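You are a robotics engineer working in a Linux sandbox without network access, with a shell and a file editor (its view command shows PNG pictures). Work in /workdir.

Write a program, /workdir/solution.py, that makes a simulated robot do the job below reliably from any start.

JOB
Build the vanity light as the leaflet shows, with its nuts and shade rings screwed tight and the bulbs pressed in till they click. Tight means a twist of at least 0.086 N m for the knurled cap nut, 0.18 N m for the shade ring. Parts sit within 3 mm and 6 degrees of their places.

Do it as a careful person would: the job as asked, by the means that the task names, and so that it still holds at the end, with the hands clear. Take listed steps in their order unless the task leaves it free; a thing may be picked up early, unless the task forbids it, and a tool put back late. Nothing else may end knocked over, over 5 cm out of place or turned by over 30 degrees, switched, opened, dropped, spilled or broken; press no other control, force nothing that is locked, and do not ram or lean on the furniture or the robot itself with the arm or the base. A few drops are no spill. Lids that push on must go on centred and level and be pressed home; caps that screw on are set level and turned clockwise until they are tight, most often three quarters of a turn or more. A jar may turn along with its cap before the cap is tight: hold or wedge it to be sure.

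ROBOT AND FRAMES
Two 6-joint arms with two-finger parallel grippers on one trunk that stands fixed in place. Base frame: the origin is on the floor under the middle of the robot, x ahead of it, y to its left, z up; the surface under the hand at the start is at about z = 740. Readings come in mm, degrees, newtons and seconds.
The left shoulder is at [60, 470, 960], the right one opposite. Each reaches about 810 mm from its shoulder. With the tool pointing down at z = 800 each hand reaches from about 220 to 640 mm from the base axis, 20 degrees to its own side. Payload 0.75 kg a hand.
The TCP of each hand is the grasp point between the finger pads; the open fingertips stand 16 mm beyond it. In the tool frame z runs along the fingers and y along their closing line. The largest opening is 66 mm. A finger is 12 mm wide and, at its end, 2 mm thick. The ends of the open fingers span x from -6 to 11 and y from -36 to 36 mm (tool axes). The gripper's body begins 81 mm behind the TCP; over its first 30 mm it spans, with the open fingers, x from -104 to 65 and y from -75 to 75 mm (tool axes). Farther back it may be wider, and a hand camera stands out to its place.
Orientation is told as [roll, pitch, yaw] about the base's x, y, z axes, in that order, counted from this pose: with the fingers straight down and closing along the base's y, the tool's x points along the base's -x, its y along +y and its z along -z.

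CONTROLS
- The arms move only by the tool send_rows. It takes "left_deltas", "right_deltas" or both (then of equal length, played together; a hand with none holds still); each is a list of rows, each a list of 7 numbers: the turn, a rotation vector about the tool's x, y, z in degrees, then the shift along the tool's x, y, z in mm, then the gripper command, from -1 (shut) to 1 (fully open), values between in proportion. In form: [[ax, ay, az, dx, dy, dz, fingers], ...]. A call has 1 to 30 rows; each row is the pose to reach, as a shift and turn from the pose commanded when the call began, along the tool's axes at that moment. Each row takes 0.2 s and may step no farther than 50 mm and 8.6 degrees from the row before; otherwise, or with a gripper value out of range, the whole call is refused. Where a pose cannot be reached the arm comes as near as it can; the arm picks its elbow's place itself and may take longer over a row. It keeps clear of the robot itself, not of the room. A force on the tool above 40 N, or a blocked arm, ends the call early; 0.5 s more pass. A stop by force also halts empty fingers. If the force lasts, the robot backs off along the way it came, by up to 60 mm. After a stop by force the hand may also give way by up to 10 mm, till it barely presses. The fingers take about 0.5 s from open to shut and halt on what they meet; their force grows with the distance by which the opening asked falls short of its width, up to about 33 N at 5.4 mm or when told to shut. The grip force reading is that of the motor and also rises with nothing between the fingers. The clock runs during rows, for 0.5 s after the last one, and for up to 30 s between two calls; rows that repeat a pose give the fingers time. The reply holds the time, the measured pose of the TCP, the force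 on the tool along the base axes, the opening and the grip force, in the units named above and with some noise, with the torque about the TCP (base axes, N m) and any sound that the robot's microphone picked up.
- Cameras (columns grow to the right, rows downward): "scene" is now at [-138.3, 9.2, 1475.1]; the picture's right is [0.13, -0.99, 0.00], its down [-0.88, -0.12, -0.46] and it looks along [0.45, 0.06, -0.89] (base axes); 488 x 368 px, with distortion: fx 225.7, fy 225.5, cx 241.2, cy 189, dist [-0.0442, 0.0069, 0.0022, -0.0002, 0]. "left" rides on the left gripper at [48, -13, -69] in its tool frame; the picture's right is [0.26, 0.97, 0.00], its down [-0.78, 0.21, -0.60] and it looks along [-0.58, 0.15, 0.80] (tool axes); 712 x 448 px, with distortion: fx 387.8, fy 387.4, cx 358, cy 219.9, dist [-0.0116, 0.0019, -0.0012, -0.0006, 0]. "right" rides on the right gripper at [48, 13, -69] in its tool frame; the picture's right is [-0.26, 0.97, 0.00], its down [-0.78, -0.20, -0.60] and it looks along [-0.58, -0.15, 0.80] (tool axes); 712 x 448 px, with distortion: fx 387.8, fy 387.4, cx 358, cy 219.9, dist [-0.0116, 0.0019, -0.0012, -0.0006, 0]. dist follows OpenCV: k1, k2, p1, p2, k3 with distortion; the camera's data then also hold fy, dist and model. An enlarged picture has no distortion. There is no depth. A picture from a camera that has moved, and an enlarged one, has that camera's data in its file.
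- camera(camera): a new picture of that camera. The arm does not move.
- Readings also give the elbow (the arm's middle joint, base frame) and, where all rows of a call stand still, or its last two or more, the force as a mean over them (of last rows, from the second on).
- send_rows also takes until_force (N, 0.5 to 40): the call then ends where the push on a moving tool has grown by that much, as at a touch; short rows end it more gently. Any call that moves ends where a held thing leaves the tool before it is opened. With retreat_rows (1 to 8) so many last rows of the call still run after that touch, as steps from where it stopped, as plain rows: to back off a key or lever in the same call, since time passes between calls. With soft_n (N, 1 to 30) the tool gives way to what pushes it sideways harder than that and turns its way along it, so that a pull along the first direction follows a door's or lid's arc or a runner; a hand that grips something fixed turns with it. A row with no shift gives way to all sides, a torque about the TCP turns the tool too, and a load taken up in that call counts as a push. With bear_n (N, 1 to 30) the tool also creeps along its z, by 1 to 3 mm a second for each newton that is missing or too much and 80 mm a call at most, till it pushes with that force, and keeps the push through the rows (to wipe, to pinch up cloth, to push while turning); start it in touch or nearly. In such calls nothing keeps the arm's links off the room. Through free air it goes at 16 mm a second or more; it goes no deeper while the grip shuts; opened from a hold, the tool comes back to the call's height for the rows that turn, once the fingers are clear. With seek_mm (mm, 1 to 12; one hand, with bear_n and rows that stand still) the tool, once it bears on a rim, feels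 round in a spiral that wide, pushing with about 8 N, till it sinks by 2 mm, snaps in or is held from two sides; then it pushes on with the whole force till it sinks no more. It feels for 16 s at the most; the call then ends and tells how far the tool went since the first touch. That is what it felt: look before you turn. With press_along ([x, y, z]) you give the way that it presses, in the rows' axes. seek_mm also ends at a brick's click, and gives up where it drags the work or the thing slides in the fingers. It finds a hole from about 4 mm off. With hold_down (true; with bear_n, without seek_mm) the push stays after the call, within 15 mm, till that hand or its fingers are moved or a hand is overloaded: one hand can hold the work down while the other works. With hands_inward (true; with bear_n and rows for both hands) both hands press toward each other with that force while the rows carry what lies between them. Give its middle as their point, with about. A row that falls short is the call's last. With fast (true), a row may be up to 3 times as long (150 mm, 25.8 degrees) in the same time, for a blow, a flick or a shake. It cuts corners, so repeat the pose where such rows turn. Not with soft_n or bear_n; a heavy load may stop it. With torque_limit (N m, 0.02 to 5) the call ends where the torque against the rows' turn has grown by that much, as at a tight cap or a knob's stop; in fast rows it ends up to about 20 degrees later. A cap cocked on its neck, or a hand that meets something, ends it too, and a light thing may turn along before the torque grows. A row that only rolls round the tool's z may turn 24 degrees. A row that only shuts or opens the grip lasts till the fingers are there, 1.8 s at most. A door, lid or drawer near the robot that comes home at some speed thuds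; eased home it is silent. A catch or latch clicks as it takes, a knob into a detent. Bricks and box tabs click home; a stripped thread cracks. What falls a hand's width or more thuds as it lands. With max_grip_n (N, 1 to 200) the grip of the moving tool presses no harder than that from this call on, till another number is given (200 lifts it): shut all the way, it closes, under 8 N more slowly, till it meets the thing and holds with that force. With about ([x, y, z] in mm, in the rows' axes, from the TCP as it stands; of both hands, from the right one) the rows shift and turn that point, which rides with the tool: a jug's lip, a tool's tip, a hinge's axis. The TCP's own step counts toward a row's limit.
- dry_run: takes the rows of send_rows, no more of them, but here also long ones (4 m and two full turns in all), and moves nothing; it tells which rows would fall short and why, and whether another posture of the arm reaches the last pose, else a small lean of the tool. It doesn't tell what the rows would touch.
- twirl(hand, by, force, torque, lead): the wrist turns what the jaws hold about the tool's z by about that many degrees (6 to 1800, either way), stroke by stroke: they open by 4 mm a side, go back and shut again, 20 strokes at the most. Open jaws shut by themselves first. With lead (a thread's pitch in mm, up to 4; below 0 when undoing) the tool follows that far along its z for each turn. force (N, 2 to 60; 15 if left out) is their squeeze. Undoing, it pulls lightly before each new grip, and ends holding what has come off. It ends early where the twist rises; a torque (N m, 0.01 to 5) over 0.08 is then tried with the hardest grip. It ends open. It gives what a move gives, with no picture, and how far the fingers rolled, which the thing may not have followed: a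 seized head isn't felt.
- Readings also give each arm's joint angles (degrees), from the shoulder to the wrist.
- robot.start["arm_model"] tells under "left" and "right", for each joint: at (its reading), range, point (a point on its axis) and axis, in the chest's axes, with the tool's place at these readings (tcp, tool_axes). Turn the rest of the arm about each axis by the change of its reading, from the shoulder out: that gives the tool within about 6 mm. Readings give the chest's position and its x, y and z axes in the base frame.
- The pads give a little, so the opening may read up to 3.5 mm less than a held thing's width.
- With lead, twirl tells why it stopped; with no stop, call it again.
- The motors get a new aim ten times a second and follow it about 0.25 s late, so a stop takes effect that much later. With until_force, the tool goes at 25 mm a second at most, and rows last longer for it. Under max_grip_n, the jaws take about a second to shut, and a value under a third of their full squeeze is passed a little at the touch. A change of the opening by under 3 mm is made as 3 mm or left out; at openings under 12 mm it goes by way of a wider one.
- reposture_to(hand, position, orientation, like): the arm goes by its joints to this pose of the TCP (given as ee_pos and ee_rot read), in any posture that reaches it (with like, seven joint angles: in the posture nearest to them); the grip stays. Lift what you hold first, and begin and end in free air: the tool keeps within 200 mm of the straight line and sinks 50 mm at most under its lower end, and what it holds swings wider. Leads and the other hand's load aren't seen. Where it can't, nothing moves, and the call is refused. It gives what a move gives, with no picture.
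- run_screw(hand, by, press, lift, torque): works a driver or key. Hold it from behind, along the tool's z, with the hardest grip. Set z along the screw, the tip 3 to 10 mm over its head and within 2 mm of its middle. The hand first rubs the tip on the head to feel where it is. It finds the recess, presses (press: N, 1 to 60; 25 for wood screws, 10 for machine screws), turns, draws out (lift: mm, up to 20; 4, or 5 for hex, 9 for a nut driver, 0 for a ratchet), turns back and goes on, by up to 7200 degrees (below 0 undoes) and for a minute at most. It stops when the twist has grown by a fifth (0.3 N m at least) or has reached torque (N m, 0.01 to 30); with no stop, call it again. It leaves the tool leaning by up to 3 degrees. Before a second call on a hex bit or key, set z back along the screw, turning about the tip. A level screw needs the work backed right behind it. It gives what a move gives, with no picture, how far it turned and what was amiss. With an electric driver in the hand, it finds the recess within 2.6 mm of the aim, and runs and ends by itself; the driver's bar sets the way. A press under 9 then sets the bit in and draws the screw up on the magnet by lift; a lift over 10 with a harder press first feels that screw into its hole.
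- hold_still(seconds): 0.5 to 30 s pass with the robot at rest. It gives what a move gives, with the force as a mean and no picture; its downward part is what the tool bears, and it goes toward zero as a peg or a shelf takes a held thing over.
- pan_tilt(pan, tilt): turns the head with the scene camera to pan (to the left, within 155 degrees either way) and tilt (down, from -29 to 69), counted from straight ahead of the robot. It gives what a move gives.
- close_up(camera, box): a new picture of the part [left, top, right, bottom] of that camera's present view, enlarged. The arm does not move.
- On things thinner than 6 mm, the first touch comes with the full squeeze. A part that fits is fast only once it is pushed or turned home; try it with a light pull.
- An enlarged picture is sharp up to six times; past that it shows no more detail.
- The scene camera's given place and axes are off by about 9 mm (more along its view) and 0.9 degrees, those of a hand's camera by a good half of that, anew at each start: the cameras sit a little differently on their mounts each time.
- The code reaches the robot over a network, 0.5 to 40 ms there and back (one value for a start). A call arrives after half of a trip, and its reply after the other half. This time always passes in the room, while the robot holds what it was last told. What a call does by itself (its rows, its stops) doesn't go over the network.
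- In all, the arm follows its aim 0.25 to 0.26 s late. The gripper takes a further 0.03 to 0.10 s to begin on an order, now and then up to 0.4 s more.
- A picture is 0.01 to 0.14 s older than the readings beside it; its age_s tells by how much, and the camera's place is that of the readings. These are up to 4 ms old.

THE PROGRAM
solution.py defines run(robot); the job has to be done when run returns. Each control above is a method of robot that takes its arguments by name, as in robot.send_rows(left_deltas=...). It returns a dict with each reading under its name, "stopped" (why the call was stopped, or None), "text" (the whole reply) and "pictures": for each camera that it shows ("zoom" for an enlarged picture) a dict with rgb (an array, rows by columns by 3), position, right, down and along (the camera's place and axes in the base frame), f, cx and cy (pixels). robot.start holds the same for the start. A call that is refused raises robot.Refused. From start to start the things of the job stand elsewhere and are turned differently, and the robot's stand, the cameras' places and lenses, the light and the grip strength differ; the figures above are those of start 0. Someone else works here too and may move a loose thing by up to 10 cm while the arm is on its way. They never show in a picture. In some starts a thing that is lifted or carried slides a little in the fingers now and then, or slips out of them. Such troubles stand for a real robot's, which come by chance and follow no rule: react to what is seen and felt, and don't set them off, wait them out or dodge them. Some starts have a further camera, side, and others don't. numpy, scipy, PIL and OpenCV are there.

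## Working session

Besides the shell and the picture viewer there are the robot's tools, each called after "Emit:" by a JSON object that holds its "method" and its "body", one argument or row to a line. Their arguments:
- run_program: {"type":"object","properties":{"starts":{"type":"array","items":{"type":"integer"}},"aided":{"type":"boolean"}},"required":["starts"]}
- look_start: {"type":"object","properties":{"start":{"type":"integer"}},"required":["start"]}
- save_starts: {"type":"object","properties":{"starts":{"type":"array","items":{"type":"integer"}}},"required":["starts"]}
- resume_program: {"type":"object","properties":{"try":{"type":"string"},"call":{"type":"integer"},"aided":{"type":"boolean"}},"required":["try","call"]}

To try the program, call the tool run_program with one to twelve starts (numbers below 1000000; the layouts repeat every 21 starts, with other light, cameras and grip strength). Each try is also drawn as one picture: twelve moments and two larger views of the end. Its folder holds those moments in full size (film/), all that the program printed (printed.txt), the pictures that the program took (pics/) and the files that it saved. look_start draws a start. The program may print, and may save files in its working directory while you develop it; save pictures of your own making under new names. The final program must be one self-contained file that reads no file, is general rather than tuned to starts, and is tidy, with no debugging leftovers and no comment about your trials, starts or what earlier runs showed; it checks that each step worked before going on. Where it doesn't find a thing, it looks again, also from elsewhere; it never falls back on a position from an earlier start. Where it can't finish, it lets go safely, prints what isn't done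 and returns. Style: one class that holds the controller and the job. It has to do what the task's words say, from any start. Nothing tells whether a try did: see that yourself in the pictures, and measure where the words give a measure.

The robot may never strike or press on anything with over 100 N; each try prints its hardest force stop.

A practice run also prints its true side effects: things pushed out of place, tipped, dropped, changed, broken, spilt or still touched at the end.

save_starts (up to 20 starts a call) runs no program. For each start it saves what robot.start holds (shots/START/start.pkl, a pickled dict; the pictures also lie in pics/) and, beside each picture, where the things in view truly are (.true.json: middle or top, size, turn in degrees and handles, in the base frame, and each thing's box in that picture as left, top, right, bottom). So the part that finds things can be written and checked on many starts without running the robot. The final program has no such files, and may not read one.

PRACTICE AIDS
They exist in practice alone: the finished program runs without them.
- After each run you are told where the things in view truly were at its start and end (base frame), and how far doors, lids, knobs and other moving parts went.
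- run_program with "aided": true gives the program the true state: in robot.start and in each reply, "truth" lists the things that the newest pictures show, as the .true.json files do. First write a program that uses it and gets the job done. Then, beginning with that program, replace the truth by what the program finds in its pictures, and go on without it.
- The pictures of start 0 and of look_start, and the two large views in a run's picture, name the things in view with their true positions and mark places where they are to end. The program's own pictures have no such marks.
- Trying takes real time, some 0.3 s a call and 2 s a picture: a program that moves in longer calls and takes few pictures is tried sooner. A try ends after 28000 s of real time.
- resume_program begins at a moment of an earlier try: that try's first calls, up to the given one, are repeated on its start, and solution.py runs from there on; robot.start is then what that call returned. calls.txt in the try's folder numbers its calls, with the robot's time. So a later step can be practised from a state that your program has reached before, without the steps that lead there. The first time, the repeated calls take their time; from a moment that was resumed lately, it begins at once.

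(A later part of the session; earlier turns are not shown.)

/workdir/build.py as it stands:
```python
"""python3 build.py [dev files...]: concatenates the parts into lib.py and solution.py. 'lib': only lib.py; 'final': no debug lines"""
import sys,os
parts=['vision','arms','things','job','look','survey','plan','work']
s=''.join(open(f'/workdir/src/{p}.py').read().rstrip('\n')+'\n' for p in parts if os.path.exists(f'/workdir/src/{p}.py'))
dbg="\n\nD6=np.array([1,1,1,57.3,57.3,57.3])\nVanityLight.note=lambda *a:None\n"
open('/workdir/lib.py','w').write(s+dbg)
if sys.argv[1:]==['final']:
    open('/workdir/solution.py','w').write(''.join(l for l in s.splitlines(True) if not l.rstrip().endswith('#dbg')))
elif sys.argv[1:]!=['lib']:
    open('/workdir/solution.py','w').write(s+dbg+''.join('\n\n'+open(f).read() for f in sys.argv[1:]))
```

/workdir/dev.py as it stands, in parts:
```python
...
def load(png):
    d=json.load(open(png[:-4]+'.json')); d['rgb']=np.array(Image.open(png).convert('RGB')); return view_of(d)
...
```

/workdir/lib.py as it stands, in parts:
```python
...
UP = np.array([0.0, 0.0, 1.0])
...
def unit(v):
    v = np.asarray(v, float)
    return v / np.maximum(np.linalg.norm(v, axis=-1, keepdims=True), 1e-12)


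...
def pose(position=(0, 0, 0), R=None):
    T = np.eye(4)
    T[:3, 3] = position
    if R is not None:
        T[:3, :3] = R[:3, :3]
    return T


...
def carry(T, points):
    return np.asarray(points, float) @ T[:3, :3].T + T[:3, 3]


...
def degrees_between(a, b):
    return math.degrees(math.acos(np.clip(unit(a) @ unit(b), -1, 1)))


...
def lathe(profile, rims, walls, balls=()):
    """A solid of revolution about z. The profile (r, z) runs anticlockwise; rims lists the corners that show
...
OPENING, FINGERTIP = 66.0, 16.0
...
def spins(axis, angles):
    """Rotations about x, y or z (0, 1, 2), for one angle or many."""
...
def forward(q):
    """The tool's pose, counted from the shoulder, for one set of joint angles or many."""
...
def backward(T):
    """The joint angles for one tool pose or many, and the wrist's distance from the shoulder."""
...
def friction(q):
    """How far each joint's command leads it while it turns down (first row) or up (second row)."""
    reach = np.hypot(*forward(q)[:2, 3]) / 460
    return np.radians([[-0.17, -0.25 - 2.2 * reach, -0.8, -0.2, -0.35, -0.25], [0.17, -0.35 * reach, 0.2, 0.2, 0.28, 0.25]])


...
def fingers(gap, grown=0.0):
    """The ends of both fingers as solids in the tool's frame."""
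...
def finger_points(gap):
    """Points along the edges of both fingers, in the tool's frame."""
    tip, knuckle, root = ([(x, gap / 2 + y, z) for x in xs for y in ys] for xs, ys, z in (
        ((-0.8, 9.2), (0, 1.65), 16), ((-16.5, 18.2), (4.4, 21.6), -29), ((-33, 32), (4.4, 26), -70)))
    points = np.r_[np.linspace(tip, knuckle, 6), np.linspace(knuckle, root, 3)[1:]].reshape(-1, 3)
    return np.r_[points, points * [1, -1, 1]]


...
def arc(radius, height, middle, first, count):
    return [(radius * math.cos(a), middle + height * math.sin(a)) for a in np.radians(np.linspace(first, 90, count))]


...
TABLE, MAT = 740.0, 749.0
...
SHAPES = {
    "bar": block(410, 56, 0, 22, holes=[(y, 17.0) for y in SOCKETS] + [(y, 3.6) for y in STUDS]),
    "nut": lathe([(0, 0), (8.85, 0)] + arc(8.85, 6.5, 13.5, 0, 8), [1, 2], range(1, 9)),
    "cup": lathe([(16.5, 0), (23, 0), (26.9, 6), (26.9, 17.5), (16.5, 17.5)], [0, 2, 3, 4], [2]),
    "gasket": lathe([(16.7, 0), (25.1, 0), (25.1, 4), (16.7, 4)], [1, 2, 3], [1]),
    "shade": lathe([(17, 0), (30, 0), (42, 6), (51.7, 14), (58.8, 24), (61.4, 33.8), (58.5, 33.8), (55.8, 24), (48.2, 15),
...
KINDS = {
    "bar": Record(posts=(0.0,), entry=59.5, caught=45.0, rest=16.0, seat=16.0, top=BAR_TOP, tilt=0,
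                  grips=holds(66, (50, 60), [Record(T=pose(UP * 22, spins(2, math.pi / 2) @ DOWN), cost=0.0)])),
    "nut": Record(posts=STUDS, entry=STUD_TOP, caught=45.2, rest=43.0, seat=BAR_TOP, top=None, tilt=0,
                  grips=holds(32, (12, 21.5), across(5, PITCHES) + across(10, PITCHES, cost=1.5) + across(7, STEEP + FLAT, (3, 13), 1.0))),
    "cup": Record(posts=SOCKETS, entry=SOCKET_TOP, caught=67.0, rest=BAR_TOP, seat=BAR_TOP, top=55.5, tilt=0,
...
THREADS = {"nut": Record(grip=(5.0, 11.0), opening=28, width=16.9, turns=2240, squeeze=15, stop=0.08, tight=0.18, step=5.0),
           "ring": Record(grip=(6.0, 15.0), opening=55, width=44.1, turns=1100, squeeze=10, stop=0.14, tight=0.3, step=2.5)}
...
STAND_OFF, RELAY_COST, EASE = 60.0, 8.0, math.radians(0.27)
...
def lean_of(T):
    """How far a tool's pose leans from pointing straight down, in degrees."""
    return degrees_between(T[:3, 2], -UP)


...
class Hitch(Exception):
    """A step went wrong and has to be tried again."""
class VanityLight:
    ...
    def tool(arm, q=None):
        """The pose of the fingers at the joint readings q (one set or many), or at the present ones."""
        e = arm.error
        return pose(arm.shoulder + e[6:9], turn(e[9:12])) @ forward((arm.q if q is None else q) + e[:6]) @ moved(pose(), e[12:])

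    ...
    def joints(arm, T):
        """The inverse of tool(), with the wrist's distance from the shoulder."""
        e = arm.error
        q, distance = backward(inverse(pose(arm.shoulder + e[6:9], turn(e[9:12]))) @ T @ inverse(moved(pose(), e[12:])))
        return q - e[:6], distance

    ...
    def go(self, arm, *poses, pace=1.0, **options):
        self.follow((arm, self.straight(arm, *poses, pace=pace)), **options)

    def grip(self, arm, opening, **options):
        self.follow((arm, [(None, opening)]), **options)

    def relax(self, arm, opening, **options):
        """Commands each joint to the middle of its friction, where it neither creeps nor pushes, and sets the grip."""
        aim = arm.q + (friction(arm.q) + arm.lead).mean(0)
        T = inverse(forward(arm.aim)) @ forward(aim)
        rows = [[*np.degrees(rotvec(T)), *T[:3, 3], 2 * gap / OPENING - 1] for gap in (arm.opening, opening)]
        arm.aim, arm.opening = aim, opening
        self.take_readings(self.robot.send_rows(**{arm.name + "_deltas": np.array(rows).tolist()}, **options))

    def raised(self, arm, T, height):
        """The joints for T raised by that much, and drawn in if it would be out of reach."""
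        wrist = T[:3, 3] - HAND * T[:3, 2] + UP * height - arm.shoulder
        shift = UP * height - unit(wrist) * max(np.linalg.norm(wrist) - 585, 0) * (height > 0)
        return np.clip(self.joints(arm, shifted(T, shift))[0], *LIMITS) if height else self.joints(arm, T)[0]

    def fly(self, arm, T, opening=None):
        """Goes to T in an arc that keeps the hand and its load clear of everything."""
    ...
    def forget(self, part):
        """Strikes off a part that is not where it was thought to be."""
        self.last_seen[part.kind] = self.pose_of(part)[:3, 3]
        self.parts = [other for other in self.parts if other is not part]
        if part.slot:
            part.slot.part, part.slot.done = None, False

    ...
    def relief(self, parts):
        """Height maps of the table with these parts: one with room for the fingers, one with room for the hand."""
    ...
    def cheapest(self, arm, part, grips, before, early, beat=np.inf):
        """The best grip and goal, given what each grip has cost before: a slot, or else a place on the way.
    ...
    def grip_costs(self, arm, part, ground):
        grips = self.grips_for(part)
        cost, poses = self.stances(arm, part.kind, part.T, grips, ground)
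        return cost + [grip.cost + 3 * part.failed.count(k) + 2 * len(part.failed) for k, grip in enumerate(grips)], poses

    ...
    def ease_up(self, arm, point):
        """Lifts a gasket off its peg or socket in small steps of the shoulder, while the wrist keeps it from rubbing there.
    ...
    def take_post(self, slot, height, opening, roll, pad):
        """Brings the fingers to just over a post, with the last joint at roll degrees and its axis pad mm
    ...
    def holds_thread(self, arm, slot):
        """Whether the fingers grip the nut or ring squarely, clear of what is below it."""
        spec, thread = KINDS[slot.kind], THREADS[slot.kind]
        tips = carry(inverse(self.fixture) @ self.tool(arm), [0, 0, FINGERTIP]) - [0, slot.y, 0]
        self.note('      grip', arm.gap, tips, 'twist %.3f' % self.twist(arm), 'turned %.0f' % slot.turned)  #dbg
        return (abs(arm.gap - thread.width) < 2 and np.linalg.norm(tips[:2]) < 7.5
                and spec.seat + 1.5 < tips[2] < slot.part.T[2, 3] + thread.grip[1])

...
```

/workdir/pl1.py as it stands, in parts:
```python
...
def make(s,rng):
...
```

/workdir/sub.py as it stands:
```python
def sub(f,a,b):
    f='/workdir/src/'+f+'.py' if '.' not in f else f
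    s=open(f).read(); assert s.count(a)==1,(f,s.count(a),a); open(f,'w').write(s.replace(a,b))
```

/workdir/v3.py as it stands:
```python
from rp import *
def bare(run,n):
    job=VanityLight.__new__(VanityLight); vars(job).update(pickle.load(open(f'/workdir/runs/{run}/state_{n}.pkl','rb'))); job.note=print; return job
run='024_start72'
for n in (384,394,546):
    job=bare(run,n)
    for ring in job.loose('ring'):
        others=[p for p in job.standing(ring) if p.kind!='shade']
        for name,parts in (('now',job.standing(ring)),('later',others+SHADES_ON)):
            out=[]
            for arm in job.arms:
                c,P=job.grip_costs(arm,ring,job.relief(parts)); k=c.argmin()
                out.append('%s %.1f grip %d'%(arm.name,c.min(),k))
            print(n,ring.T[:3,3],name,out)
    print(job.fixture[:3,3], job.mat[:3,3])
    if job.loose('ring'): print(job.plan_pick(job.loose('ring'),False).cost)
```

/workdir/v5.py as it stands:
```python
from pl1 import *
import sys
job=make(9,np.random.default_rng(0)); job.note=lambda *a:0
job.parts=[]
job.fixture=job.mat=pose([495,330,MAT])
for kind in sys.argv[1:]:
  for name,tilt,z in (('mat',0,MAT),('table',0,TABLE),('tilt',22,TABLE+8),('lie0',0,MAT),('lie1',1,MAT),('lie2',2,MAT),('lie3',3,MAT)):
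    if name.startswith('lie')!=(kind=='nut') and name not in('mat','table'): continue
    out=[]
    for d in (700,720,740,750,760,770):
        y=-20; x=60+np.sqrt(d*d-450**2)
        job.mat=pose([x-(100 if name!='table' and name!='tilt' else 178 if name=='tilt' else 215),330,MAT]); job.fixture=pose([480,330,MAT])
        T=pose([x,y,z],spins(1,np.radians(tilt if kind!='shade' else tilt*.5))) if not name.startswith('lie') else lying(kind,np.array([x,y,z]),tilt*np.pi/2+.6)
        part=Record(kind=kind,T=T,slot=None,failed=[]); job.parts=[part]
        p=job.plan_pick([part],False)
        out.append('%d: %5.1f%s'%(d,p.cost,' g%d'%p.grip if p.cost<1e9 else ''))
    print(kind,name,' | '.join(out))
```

```bash
cd /workdir && cat > v6.py <<'EOF'
import pickle,glob,numpy as np,sys
from lib import *
np.set_printoptions(precision=1,suppress=True,linewidth=200)
rows=[]
for f in sorted(glob.glob('runs/%s_*/log.pkl'%sys.argv[1])):
    s,log=pickle.load(open(f,'rb')); seq=[]; last=-9
    for i,(n,k,r,st) in enumerate(log):
        if n=='send_rows' and k.get('max_grip_n') in(15,10):
            a='left' if 'left_deltas' in k else 'right'
            q=np.delete(r[a+'_joint angles'],2); d=backward(forward(np.radians(q)))[1]
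            if i-last!=3: seq=[]; rows.append((f.split('/')[1][-7:],i,seq))
            seq.append((d,q[1],q[2],r[a+'_ee_pos'][2])); last=i
for f,i,seq in sorted(rows,key=lambda r:r[2][0][0]):
    S=np.array(seq)
    if len(S)>1: print(f,i,'d %.0f'%S[0,0],'dq2',(S[1:,1]-S[0,1]),'dq3',(S[1:,2]-S[0,2]),'dz',S[1:,3]-S[0,3])
EOF
python3 v6.py 024 | cut -c1-190
```

```text
start74 540 d 375 dq2 [0. 0. 0.] dq3 [-0.3 -0.6 -0.9] dz [1.3 2.3 3.4]
start74 90 d 378 dq2 [-0.1 -0.1] dq3 [-0.1 -0.3] dz [0.6 0.7]
start74 69 d 379 dq2 [0. 0. 0. 0. 0.] dq3 [-0.2 -0.3 -0.3 -0.4 -0.4] dz [0.9 1.4 1.6 2.  2.5]
start74 448 d 395 dq2 [0.  0.1 0.1] dq3 [-0.3 -0.5 -0.5] dz [1.1 1.9 2.1]
start82 558 d 407 dq2 [ 0.   0.  -0.1] dq3 [-0.2 -0.3 -0.4] dz [1.1 1.5 1.9]
start74 125 d 421 dq2 [0. 0. 0.] dq3 [-0.4 -0.6 -0.8] dz [1.5 2.4 3.2]
start74 140 d 421 dq2 [ 0.  -0.1  0.   0. ] dq3 [-0.2 -0.3 -0.5 -0.6] dz [1.  1.2 1.9 2.1]
start63 491 d 424 dq2 [0. 0. 0.] dq3 [ 0.  -0.1 -0.2] dz [0.3 0.5 0.9]
start71 496 d 424 dq2 [0. 0. 0.] dq3 [-0.1 -0.2 -0.4] dz [0.2 0.6 1.1]
start82 167 d 426 dq2 [ 0.  -0.1 -0.1 -0.1 -0.1 -0.1 -0.1] dq3 [ 0.   0.  -0.1 -0.1 -0.1 -0.2 -0.3] dz [0.1 0.5 0.7 0.9 1.3 1.9 2.4]
start69 510 d 452 dq2 [0.  0.1 0.1] dq3 [-0.2 -0.3 -0.3] dz [0.9 1.  0.9]
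start71 142 d 453 dq2 [0. 0. 0. 0. 0. 0.] dq3 [-0.1 -0.2 -0.3 -0.4 -0.5 -0.6] dz [0.6 0.8 1.2 1.2 1.6 1.9]
start71 166 d 454 dq2 [0.] dq3 [0.] dz [0.]
start63 154 d 455 dq2 [-0.1  0.   0.   0.   0.  -0.1 -0.1] dq3 [ 0.  -0.2 -0.2 -0.2 -0.3 -0.3 -0.2] dz [-0.2  0.5  0.7  0.9  1.   1.1  1.1]
start74 506 d 457 dq2 [0.1] dq3 [-0.4] dz [1.6]
start74 491 d 458 dq2 [0. 0. 0.] dq3 [-0.3 -0.6 -0.7] dz [1.6 2.6 3. ]
start82 449 d 468 dq2 [-0.1 -0.1 -0.1] dq3 [-0.1 -0.1 -0.1] dz [0.6 1.4 1.5]
start69 160 d 475 dq2 [ 0.  -0.1 -0.1 -0.1 -0.1 -0.1 -0.2] dq3 [0.1 0.3 0.5 0.6 0.6 0.8 1. ] dz [-0.1 -0.8 -1.4 -1.9 -1.9 -2.2 -2.7]
start66 489 d 491 dq2 [0. 0. 0.] dq3 [-0.1 -0.1  0. ] dz [0.7 0.9 0.6]
start71 458 d 499 dq2 [0.  0.  0.1] dq3 [0.  0.1 0. ] dz [ 0.  -0.3 -0.1]
start63 450 d 500 dq2 [0. 0. 0.] dq3 [-0.2  0.  -0.2] dz [0.8 0.3 1. ]
start82 79 d 509 dq2 [ 0.   0.   0.   0.  -0.1 -0.1 -0.1] dq3 [-0.2 -0.2 -0.2 -0.3 -0.3 -0.1 -0.4] dz [0.6 1.2 1.2 1.8 1.8 1.9 3.2]
start69 554 d 509 dq2 [0. 0. 0.] dq3 [0.1 0.  0. ] dz [-0.7 -0.4 -0.4]
start66 154 d 522 dq2 [-0.1 -0.1 -0.1 -0.1 -0.1 -0.2 -0.2] dq3 [0.1 0.1 0.1 0.1 0.1 0.  0.2] dz [0.3 0.5 0.4 0.7 1.2 1.6 1.6]
start71 93 d 542 dq2 [0.] dq3 [-0.2] dz [0.5]
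start71 69 d 542 dq2 [ 0.  -0.1 -0.1 -0.1 -0.2 -0.2] dq3 [0.1 0.2 0.1 0.  0.  0.1] dz [-0.2 -0.3  0.7  1.4  1.7  1.8]
start63 74 d 543 dq2 [ 0.  -0.1  0.   0. ] dq3 [-0.1 -0.1 -0.5 -0.6] dz [0.8 1.6 3.4 3.5]
start63 95 d 544 dq2 [0. 0.] dq3 [-0.2 -0.1] dz [0.9 0.6]
start69 92 d 549 dq2 [-0.1 -0.1 -0.1 -0.1 -0.2 -0.2 -0.3] dq3 [0.2 0.  0.1 0.4 0.7 0.8 1. ] dz [-0.5  0.8  0.3 -0.5 -2.  -1.6 -2.2]
start67 74 d 551 dq2 [ 0.  -0.1 -0.1 -0.1 -0.1 -0.1 -0.1] dq3 [0.5 0.4 0.5 0.8 0.7 0.7 0.1] dz [-2.5 -1.6 -2.2 -3.2 -2.4 -2.2  0.3]
start82 500 d 560 dq2 [ 0.  -0.1 -0.1] dq3 [0.1 0.3 0.1] dz [-0.7 -0.9  0.8]
start66 537 d 568 dq2 [0. 0. 0.] dq3 [ 0.1 -0.3 -0.2] dz [0.2 1.8 1. ]
start63 541 d 587 dq2 [ 0.  -0.1 -0.1] dq3 [-0.4  0.2  0.8] dz [ 3.1  0.3 -2.5]
start66 86 d 587 dq2 [-0.3] dq3 [0.2] dz [1.6]
start69 597 d 588 dq2 [0.1 0.3 0.4] dq3 [-0.5 -0.7 -0.3] dz [ 2.   0.7 -2.9]
start71 546 d 588 dq2 [ 0.1  0.  -0.2] dq3 [0.2 0.1 0.3] dz [-2.   0.1  1. ]
start66 421 d 589 dq2 [ 0.  -0.1 -0.1] dq3 [-0.3 -0.6 -1.5] dz [2.2 4.9 9.6]
start66 97 d 589 dq2 [-0.5 -0.6] dq3 [0.4 0.3] dz [2.8 4.2]
start66 73 d 590 dq2 [-0.2 -0.4] dq3 [0.3 0.1] dz [0.5 3.5]
```

```bash
cd /workdir && cat sub.py && cat > e1.py <<'EOF'
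from sub import sub
# nut with its hole
sub('things','''"nut": lathe([(0, 0), (8.85, 0)] + arc(8.85, 6.5, 13.5, 0, 8), [1, 2], range(1, 9)),''',
 '''"nut": lathe([(0, 8), (2.6, 8), (2.6, 1.2), (3.8, 0), (8.85, 0)] + arc(8.85, 6.5, 13.5, 0, 8), [2, 3, 4, 5], range(4, 12)),''')
sub('look','''        shape, starts, screens = SHAPES[kind], [], list(screens)
''','''        shape, starts, screens, power = SHAPES[kind], [], list(screens), 0.3 if kind == "nut" else 0.15
''')
sub('look','score * len(edges.X) ** 0.15','score * len(edges.X) ** power')
sub('look','fit.score * fit.count ** 0.15','fit.score * fit.count ** power')
sub('look','''        for swings, slack in ((2, 6), (7, 14)):''','''        for swings, slack in ((0, 6), (2, 6), (7, 14)):''')
sub('look','''            if fits[-1].score > 0.55:
                break
        fit = max(fits, key=lambda fit: fit.score)
''','''            if swings and fits[-1].score > 0.55:
                break
        fit = max(fits, key=lambda fit: fit.score - 0.004 * degrees_between(fit.T[:3, 2], (view.tool @ was)[:3, 2]))
''')
# backed
sub('things','''def tipped(kind, grip):''','''def backed(T, distance):
    """Poses of the tool drawn back along its fingers. One that leans far is also righted about the fingertips,
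    which keeps the wrist bent."""
    righting = np.clip(np.arccos(np.clip(-T[..., 2, 2:3], -1, 1)) - 0.7, 0, 0.23) * distance / STAND_OFF
    T = T @ pose([0, 0, FINGERTIP - distance])
    T[..., :3, :3] = Rotation.from_rotvec(unit(np.cross(T[..., :3, 2], -UP)) * righting).as_matrix() @ T[..., :3, :3]
    return T @ pose([0, 0, -FINGERTIP])


def tipped(kind, grip):''')
sub('plan','steps = [T, T @ pose([0, 0, -25]), T @ pose([0, 0, -STAND_OFF])]','steps = [T, backed(T, 25), backed(T, STAND_OFF)]')
sub('work','self.fly(arm, plan.P @ grip.T @ pose([0, 0, -STAND_OFF]), grip.opening)','self.fly(arm, backed(plan.P @ grip.T, STAND_OFF), grip.opening)')
sub('work','self.go(arm, T @ pose([0, 0, -32]), above, pace=0.5)','self.go(arm, backed(T, 32), above, pace=0.5)')
sub('work','''        back = self.tool(arm) @ pose([0, 0, -STAND_OFF])
        self.go(arm, self.tool(arm) @ pose([0, 0, -20]), self.tool(arm, self.raised(arm, back, 1)), pace=0.6)''',
'''        T = self.tool(arm)
        self.go(arm, backed(T, 20), self.tool(arm, self.raised(arm, backed(T, STAND_OFF), 1)), pace=0.6)''')
sub('things','STEEP = (53, -53, 58, -58, 62, -62, 66, -66, 70, -70)','STEEP = (53, -53, 58, -58, 62, -62, 66, -66, 70, -70, 75, -75)')
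# put down: tips clear
sub('work','UP * max(MAT - carry(T, finger_points(arm.gap))[:, 2].min(), 0))','UP * max(MAT + 4 - carry(T, finger_points(arm.gap))[:, 2].min(), 0))')
# ease_up
sub('work','''        if grip.squashes:
            self.ease_up(arm, held[:3, 3])
        arm.held = Record(part=part, T=held, grip=grip, early=early, misses=0, doubted=False)
        self.go(arm, self.tool(arm, self.raised(arm, self.tool(arm), 25)), pace=0.3, free=False, max_grip_n=200)
        if self.tool(arm)[2, 3] < T[2, 3] + 12:''','''        if not grip.squashes or self.ease_up(arm, held[:3, 3]):
            arm.held = Record(part=part, T=held, grip=grip, early=early, misses=0, doubted=False)
            self.go(arm, self.tool(arm, self.raised(arm, self.tool(arm), 25)), pace=0.3, free=False, max_grip_n=200)
        if not arm.held or self.tool(arm)[2, 3] < T[2, 3] + 12:''')
sub('work','''        It collapses as it comes free: the fingers need time to follow, and must not clamp the peg then."""''',
'''        It collapses as it comes free: the fingers need time to follow, and must not clamp the peg then.
        Tells whether it came up."""''')
sub('work','''            if gone[2] > 10.5:
                break
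            q = arm.q''','''            if gone[2] > 10.5:
                return True
            q = arm.q''')
sub('work','''max_grip_n=200 if arm.gap > 45 else 7)
''','''max_grip_n=200 if arm.gap > 45 else 7)
        return False
''')
sub('work','for count in range(1, 12):','for count in range(1, 13):')
# threads
sub('work','''self.take_post(slot, foot + thread.grip[0], thread.opening, roll, pad)''','''self.take_post(slot, max(foot + thread.grip[0], KINDS[slot.kind].seat + 7), thread.opening, roll, pad)''')
sub('job','''    def relax(self, arm, opening, **options):
        """Commands each joint to the middle of its friction, where it neither creeps nor pushes, and sets the grip."""
        aim = arm.q + (friction(arm.q) + arm.lead).mean(0)
''','''    def relax(self, arm, q, opening, **options):
        """Commands each joint to the middle of its friction at q, where it neither creeps nor pushes, and sets the grip."""
        aim = q + (friction(q) + arm.lead).mean(0)
''')
sub('work','self.relax(arm, THREADS[slot.kind].opening, max_grip_n=200)','self.relax(arm, arm.q, THREADS[slot.kind].opening, max_grip_n=200)')
sub('work','self.relax(arm, 0, max_grip_n=200)','self.relax(arm, arm.q, 0, max_grip_n=200)')
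sub('work','''        while strokes < 12:
            self.relax(arm, 0, max_grip_n=thread.squeeze)
            if not self.holds_thread(arm, slot):
''','''        level = arm.q[1:3]
        while strokes < 12:
            self.relax(arm, np.r_[arm.q[0], level, arm.q[3:]], 0, max_grip_n=thread.squeeze)
            bare = arm.gap < thread.width - 8
            if not self.holds_thread(arm, slot):
''')
sub('work','''            if slot.tries > 3:
                self.forget(slot.part)
            raise Hitch(f"the fingers missed''','''            if slot.tries > (1 if bare else 3):
                self.forget(slot.part)
            raise Hitch(f"the fingers missed''')
EOF
python3 e1.py && grep -n "P\[1, 0\]\|\.P\[" src/*.py | cut -c1-140; python3 build.py lib && python3 v5.py ring cup nut shade
```

```text
def sub(f,a,b):
    f='/workdir/src/'+f+'.py' if '.' not in f else f
    s=open(f).read(); assert s.count(a)==1,(f,s.count(a),a); open(f,'w').write(s.replace(a,b))
src/survey.py:36:        poses, radius = [pose(foot)], shape.P[1, 0]
src/things.py:143:    low = (shape.P[:, 1] * R[2, 2] - shape.P[:, 0] * abs(R[2, 0])).min()
src/vision.py:143:            (r, z), n = shape.P[i], unit(shape.N[i] + shape.N[i - 1])
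src/vision.py:154:            r, z = (shape.P[i] + shape.D[i] * ((np.arange(n) + 0.5) / n)[:, None]).T
src/work.py:27:            self.note('PICK', part.kind, arm.name, 'cost %.1f' % plan.cost, 'grip', plan.grip, plan.P[:3, 3], self.told(arm, 
src/work.py:30:            if degrees_between(P[:3, 2], plan.P[:3, 2]) < 8 and np.linalg.norm(P[:3, 3] - plan.P[:3, 3]) < 20:
ring mat 700:  15.5 g12 | 720:  20.1 g12 | 740:  24.7 g22 | 750:   inf | 760:   inf | 770:   inf
ring table 700:  17.0 g12 | 720:  21.0 g12 | 740:  28.6 g22 | 750:   inf | 760:   inf | 770:   inf
ring tilt 700:  19.2 g24 | 720:  22.5 g28 | 740:  27.2 g30 | 750:   inf | 760:   inf | 770:   inf
cup mat 700:  15.5 g12 | 720:  20.1 g12 | 740:  24.4 g14 | 750:   inf | 760:   inf | 770:   inf
cup table 700:  15.8 g12 | 720:  20.1 g12 | 740:   inf | 750:   inf | 760:   inf | 770:   inf
cup tilt 700:  18.6 g16 | 720:  22.0 g20 | 740:  57.1 g21 | 750:   inf | 760:   inf | 770:   inf
nut mat 700:  16.1 g12 | 720:  20.0 g12 | 740:  27.6 g27 | 750:   inf | 760:   inf | 770:   inf
nut table 700:  17.6 g10 | 720:  21.5 g10 | 740:   inf | 750:   inf | 760:   inf | 770:   inf
nut lie0 700:  27.7 g49 | 720:  32.4 g49 | 740:   inf | 750:   inf | 760:   inf | 770:   inf
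nut lie1 700:  15.0 g9 | 720:  34.5 g40 | 740:   inf | 750:   inf | 760:   inf | 770:   inf
nut lie2 700:  18.0 g11 | 720:  20.9 g9 | 740:  30.6 g20 | 750:   inf | 760:   inf | 770:   inf
nut lie3 700:  26.2 g35 | 720:  31.5 g39 | 740:   inf | 750:   inf | 760:   inf | 770:   inf
shade mat 700:   8.5 g3 | 720:  13.8 g3 | 740:  17.4 g4 | 750:  19.0 g4 | 760:  22.5 g4 | 770:  26.4 g5
shade table 700:   8.5 g3 | 720:  13.9 g3 | 740:  17.6 g4 | 750:  19.4 g4 | 760:  22.9 g4 | 770:  26.5 g4
shade tilt 700:  13.6 g5 | 720:  16.7 g5 | 740:  23.8 g4 | 750:  27.4 g4 | 760:  31.9 g4 | 770:   inf
```

```bash
cd /workdir && cat > v7.py <<'EOF'
from pl1 import *
job=make(9,np.random.default_rng(0)); job.note=lambda *a:0
job.parts=[]
d=750; y=-20; x=60+np.sqrt(d*d-450**2)
job.mat=pose([x-100,330,MAT]); job.fixture=pose([480,330,MAT])
arm=job.arms[1]; print(arm.shoulder)
for g in KINDS['ring'].grips[9:27]:
  for off in (0,):
    P=pose([x,y,MAT],spins(2,math.atan2(450,x-60)+off)); best=None
    for s in (0,np.pi):
        T=P@pose(R=spins(2,s))@g.T
        if T[:2,2]@[x-60,450]>0:
            print(round(lean_of(T)),[ (np.degrees(job.joints(arm,backed(T,b))[0][3:]).round(),job.joints(arm,backed(T,b))[1].round()) for b in (0,25,60)])
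EOF
python3 v7.py | sed 's/array//g; s/np.float64//g'
```

```text
[  60. -470.  960.]
42 [(([  -0.,   41., -180.]), (605.0)), (([  -0.,   33., -180.]), (589.0)), (([  -0.,   30., -180.]), (569.0))]
42 [(([-0., 41.,  0.]), (609.0)), (([-0., 35.,  0.]), (594.0)), (([-0., 32.,  0.]), (573.0))]
48 [(([  -0.,   23., -180.]), (591.0)), (([  -0.,   24., -180.]), (579.0)), (([  -0.,   28., -180.]), (564.0))]
48 [(([ 0., 25., -0.]), (594.0)), (([ 0., 26.,  0.]), (582.0)), (([ 0., 30., -0.]), (568.0))]
28 [(([  -0.,   58., -180.]), (646.0)), (([  -0.,   60., -180.]), (634.0)), (([  -0.,   63., -180.]), (619.0))]
28 [(([-0., 58.,  0.]), (651.0)), (([-0., 60.,  0.]), (640.0)), (([-0., 63., -0.]), (625.0))]
35 [(([  -0.,   50., -180.]), (624.0)), (([  -0.,   52., -180.]), (609.0)), (([  -0.,   44., -180.]), (590.0))]
35 [(([-0., 50.,  0.]), (629.0)), (([-0., 52.,  0.]), (614.0)), (([-0., 47.,  0.]), (595.0))]
42 [(([  -0.,   41., -180.]), (605.0)), (([  -0.,   33., -180.]), (589.0)), (([  -0.,   30., -180.]), (569.0))]
42 [(([-0., 42.,  0.]), (609.0)), (([-0., 36.,  0.]), (594.0)), (([-0., 32.,  0.]), (573.0))]
48 [(([  -0.,   23., -180.]), (590.0)), (([  -0.,   25., -180.]), (579.0)), (([  -0.,   29., -180.]), (564.0))]
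48 [(([ 0., 25., -0.]), (594.0)), (([ 0., 26.,  0.]), (582.0)), (([ 0., 30.,  0.]), (569.0))]
53 [(([  -0.,   13., -180.]), (580.0)), (([  -0.,   18., -180.]), (570.0)), (([   0.,   28., -180.]), (561.0))]
53 [(([-0., 15.,  0.]), (583.0)), (([-0., 20.,  0.]), (574.0)), (([ 0., 29.,  0.]), (565.0))]
58 [(([  -0.,    4., -180.]), (572.0)), (([  -0.,    9., -180.]), (559.0)), (([  -0.,   17., -180.]), (546.0))]
58 [(([ 0.,  5., -0.]), (575.0)), (([-0., 10.,  0.]), (562.0)), (([-0., 19.,  0.]), (549.0))]
62 [(([-180.,    3.,    0.]), (567.0)), (([  -0.,    1., -180.]), (551.0)), (([  -0.,    9., -180.]), (534.0))]
62 [(([-180.,    2.,  180.]), (569.0)), (([-0.,  2.,  0.]), (553.0)), (([-0., 10.,  0.]), (537.0))]
```

```bash
cd /workdir && cat >> v7.py <<'EOF'
part=Record(kind='ring',T=pose([x,y,MAT]),slot=None,failed=[]); job.parts=[part]
print(arm.error)
g=job.relief([])
c,P=job.grip_costs(arm,part,g); print(c)
print(job.cheapest(arm,part,KINDS['ring'].grips,c,False))
EOF
python3 v7.py | tail -8 | cut -c1-300
```

```text
53 [(array([  -0.,   13., -180.]), np.float64(580.0)), (array([  -0.,   18., -180.]), np.float64(570.0)), (array([   0.,   28., -180.]), np.float64(561.0))]
53 [(array([-0., 15.,  0.]), np.float64(583.0)), (array([-0., 20.,  0.]), np.float64(574.0)), (array([ 0., 29.,  0.]), np.float64(565.0))]
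58 [(array([  -0.,    4., -180.]), np.float64(572.0)), (array([  -0.,    9., -180.]), np.float64(559.0)), (array([  -0.,   17., -180.]), np.float64(546.0))]
58 [(array([ 0.,  5., -0.]), np.float64(575.0)), (array([-0., 10.,  0.]), np.float64(562.0)), (array([-0., 19.,  0.]), np.float64(549.0))]
62 [(array([-180.,    3.,    0.]), np.float64(567.0)), (array([  -0.,    1., -180.]), np.float64(551.0)), (array([  -0.,    9., -180.]), np.float64(534.0))]
62 [(array([-180.,    2.,  180.]), np.float64(569.0)), (array([-0.,  2.,  0.]), np.float64(553.0)), (array([-0., 10.,  0.]), np.float64(537.0))]
[0. 0. 0. 0. 0. 0. 0. 0. 0. 0. 0. 0. 0. 0. 0. 0. 0. 0.]
[inf inf inf inf inf inf inf inf inf inf inf inf inf inf inf inf inf inf inf inf inf inf inf inf inf inf inf inf inf inf inf inf inf]Traceback (most recent call last):
  File "/workdir/v7.py", line 18, in <module>
    print(job.cheapest(arm,part,KINDS['ring'].grips,c,False))
          ~~~~~~~~~~~~^^^^^^^^^^^^^^^^^^^^^^^^^^^^^^^^^^^^^^
  File "/workdir/lib.py", line 1396, in cheapest
    options = [] if early or grips[0].squashes else self.slot_options(arm, part.kind, grips, ground)
                             ~~~~~^^^
IndexError: list index out of range
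```

```bash
cd /workdir && python3 -c "
import pickle
s=pickle.load(open('shots/9/start.pkl','rb')); print(s['arm_model']['right']['range'], s['arm_model']['right']['at'])
import glob,numpy as np
m=[]
for f in glob.glob('runs/0*/log.pkl'):
    try: s,log=pickle.load(open(f,'rb'))
    except Exception: continue
    try:
        for l in log:
            r=l[2]
            for a in('left','right'):
                if a+'_joint angles' in r: m.append((r[a+'_joint angles'][1],f))
    except Exception: pass
print(sorted(m)[-5:])
"
```

```text
[[-175.0, 175.0], [-104.0, 70.0], [0.0, 0.0], [2.0, 178.0], [-175.0, 175.0], [-105.0, 126.0], [-175.0, 175.0]] [54.12, 27.62, 0.0, 67.67, -0.06, 85.55, 54.05]
[(70.7, 'runs/020_start25/log.pkl'), (70.8, 'runs/020_start27/log.pkl'), (71.1, 'runs/017_start7/log.pkl'), (71.2, 'runs/017_start7/log.pkl'), (71.2, 'runs/017_start7/log.pkl')]
```

```bash
cd /workdir && python3 - <<'EOF'
from sub import sub
sub('arms','[170, 68.5, 165','[170, 69.8, 165')
EOF
python3 build.py lib && sed -i 's/(700,720,740,750,760,770)/(720,730,735,740,745,750,755)/' v5.py && python3 v5.py ring cup nut; python3 v3.py | tail -14
```

```text
ring mat 720:  20.1 g12 | 730:  21.7 g12 | 735:  23.4 g12 | 740:  24.7 g22 | 745:  26.3 g22 | 750:  45.9 g21 | 755:   inf
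ring table 720:  21.0 g12 | 730:  22.9 g12 | 735:  24.6 g12 | 740:  28.6 g22 | 745:  30.3 g22 | 750:   inf | 755:   inf
ring tilt 720:  22.5 g28 | 730:  24.7 g30 | 735:  25.5 g30 | 740:  27.2 g30 | 745:  43.4 g32 | 750:   inf | 755:   inf
cup mat 720:  20.1 g12 | 730:  21.5 g12 | 735:  24.0 g12 | 740:  24.4 g14 | 745:  26.0 g14 | 750:   inf | 755:   inf
cup table 720:  20.1 g12 | 730:  21.7 g12 | 735:  23.5 g12 | 740:  31.8 g14 | 745:   inf | 750:   inf | 755:   inf
cup tilt 720:  22.0 g20 | 730:  24.1 g20 | 735:  25.8 g20 | 740:  27.7 g22 | 745:  53.0 g24 | 750:   inf | 755:   inf
nut mat 720:  20.0 g12 | 730:  21.8 g12 | 735:  23.7 g12 | 740:  25.5 g12 | 745:   inf | 750:   inf | 755:   inf
nut table 720:  21.5 g10 | 730:  23.2 g25 | 735:  25.0 g25 | 740:  41.5 g27 | 745:   inf | 750:   inf | 755:   inf
nut lie0 720:  32.4 g49 | 730:   inf | 735:   inf | 740:   inf | 745:   inf | 750:   inf | 755:   inf
nut lie1 720:  21.7 g22 | 730:  35.7 g40 | 735:  36.7 g40 | 740:  38.6 g40 | 745:   inf | 750:   inf | 755:   inf
nut lie2 720:  20.9 g9 | 730:  23.3 g9 | 735:  24.9 g22 | 740:  27.0 g22 | 745:  28.9 g7 | 750:   inf | 755:   inf
nut lie3 720:  31.5 g39 | 730:  33.2 g39 | 735:  36.9 g40 | 740:  38.8 g40 | 745:   inf | 750:   inf | 755:   inf
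384 [679.9   66.54 747.02] later ['left 74.5 grip 32', 'right inf grip 0']
384 [551.79 -88.25 749.35] now ['left 55.0 grip 19', 'right 1.4 grip 6']
384 [551.79 -88.25 749.35] later ['left 433.3 grip 22', 'right 1.4 grip 6']
[494.17 197.51 749.  ] [495.23 198.08 749.  ]
3.937335531770787
394 [382.12 102.56 749.  ] now ['left 0.0 grip 0', 'right 3.0 grip 6']
394 [382.12 102.56 749.  ] later ['left 0.0 grip 0', 'right 3.0 grip 6']
394 [679.87  66.55 747.02] now ['left 15.7 grip 32', 'right inf grip 0']
394 [679.87  66.55 747.02] later ['left 59.6 grip 32', 'right inf grip 0']
394 [551.75 -88.23 749.35] now ['left 54.9 grip 19', 'right 1.4 grip 6']
394 [551.75 -88.23 749.35] later ['left 348.6 grip 20', 'right 1.4 grip 6']
[493.91 197.48 749.  ] [495.2  198.11 749.  ]
0.03978597919775026
[493.66 199.87 749.  ] [495.98 199.63 749.  ]
```

```bash
cd /workdir && wc -l src/*.py && ls
```

```text
   111 src/arms.py
   278 src/job.py
   143 src/look.py
   186 src/plan.py
   208 src/survey.py
   182 src/things.py
   372 src/vision.py
   432 src/work.py
  1912 total
G.pkl
__pycache__
alltruth.pkl
an1.py
an10.py
an11.py
an12.py
an13.py
an14.py
an15.py
an15b.py
an16.py
an17.py
an18.py
an19.py
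an2.py
an20.py
an21.py
an22.py
an23.py
an24.py
an25.py
an26.py
an3.py
an30.py
an31.py
an32.py
an33.py
an4.py
an40.py
an41.py
an42.py
an5.py
an50.py
an51.py
an6.py
an60.py
an61.py
an7.py
an70.py
an71.py
an8.py
an9.py
build.py
d1.py
dev.py
e1.py
e9.py
ed1.py
ed2.py
ed3.py
ed4.py
ed5.py
ed6.py
exp1.py
exp2.py
exp3.py
exp4.py
exp5.py
exp6.py
exp7.py
exp8.py
far.py
fingers.pkl
fric.pkl
g1.py
g2.py
g3.py
g5.py
g6.py
g7.py
g8.py
gs.py
harness.py
kin.py
lf.py
lf2.py
lg.py
lib.py
m1.png
m2.png
m3.png
mock.py
models.py
mont.py
nt.sh
old
p1.py
pics
pl1.py
pl2.py
poses.pkl
poses2.pkl
rp.py
runs
shots
solution.py
src
start0
sub.py
sv.py
sv2.py
sv3.py
sv4.py
sv5.py
sv6.py
sv7.py
t1.py
t2.py
t3.py
tr.py
truths.py
v1.py
v2.py
v3.py
v4.py
v5.py
v6.py
v7.py
```

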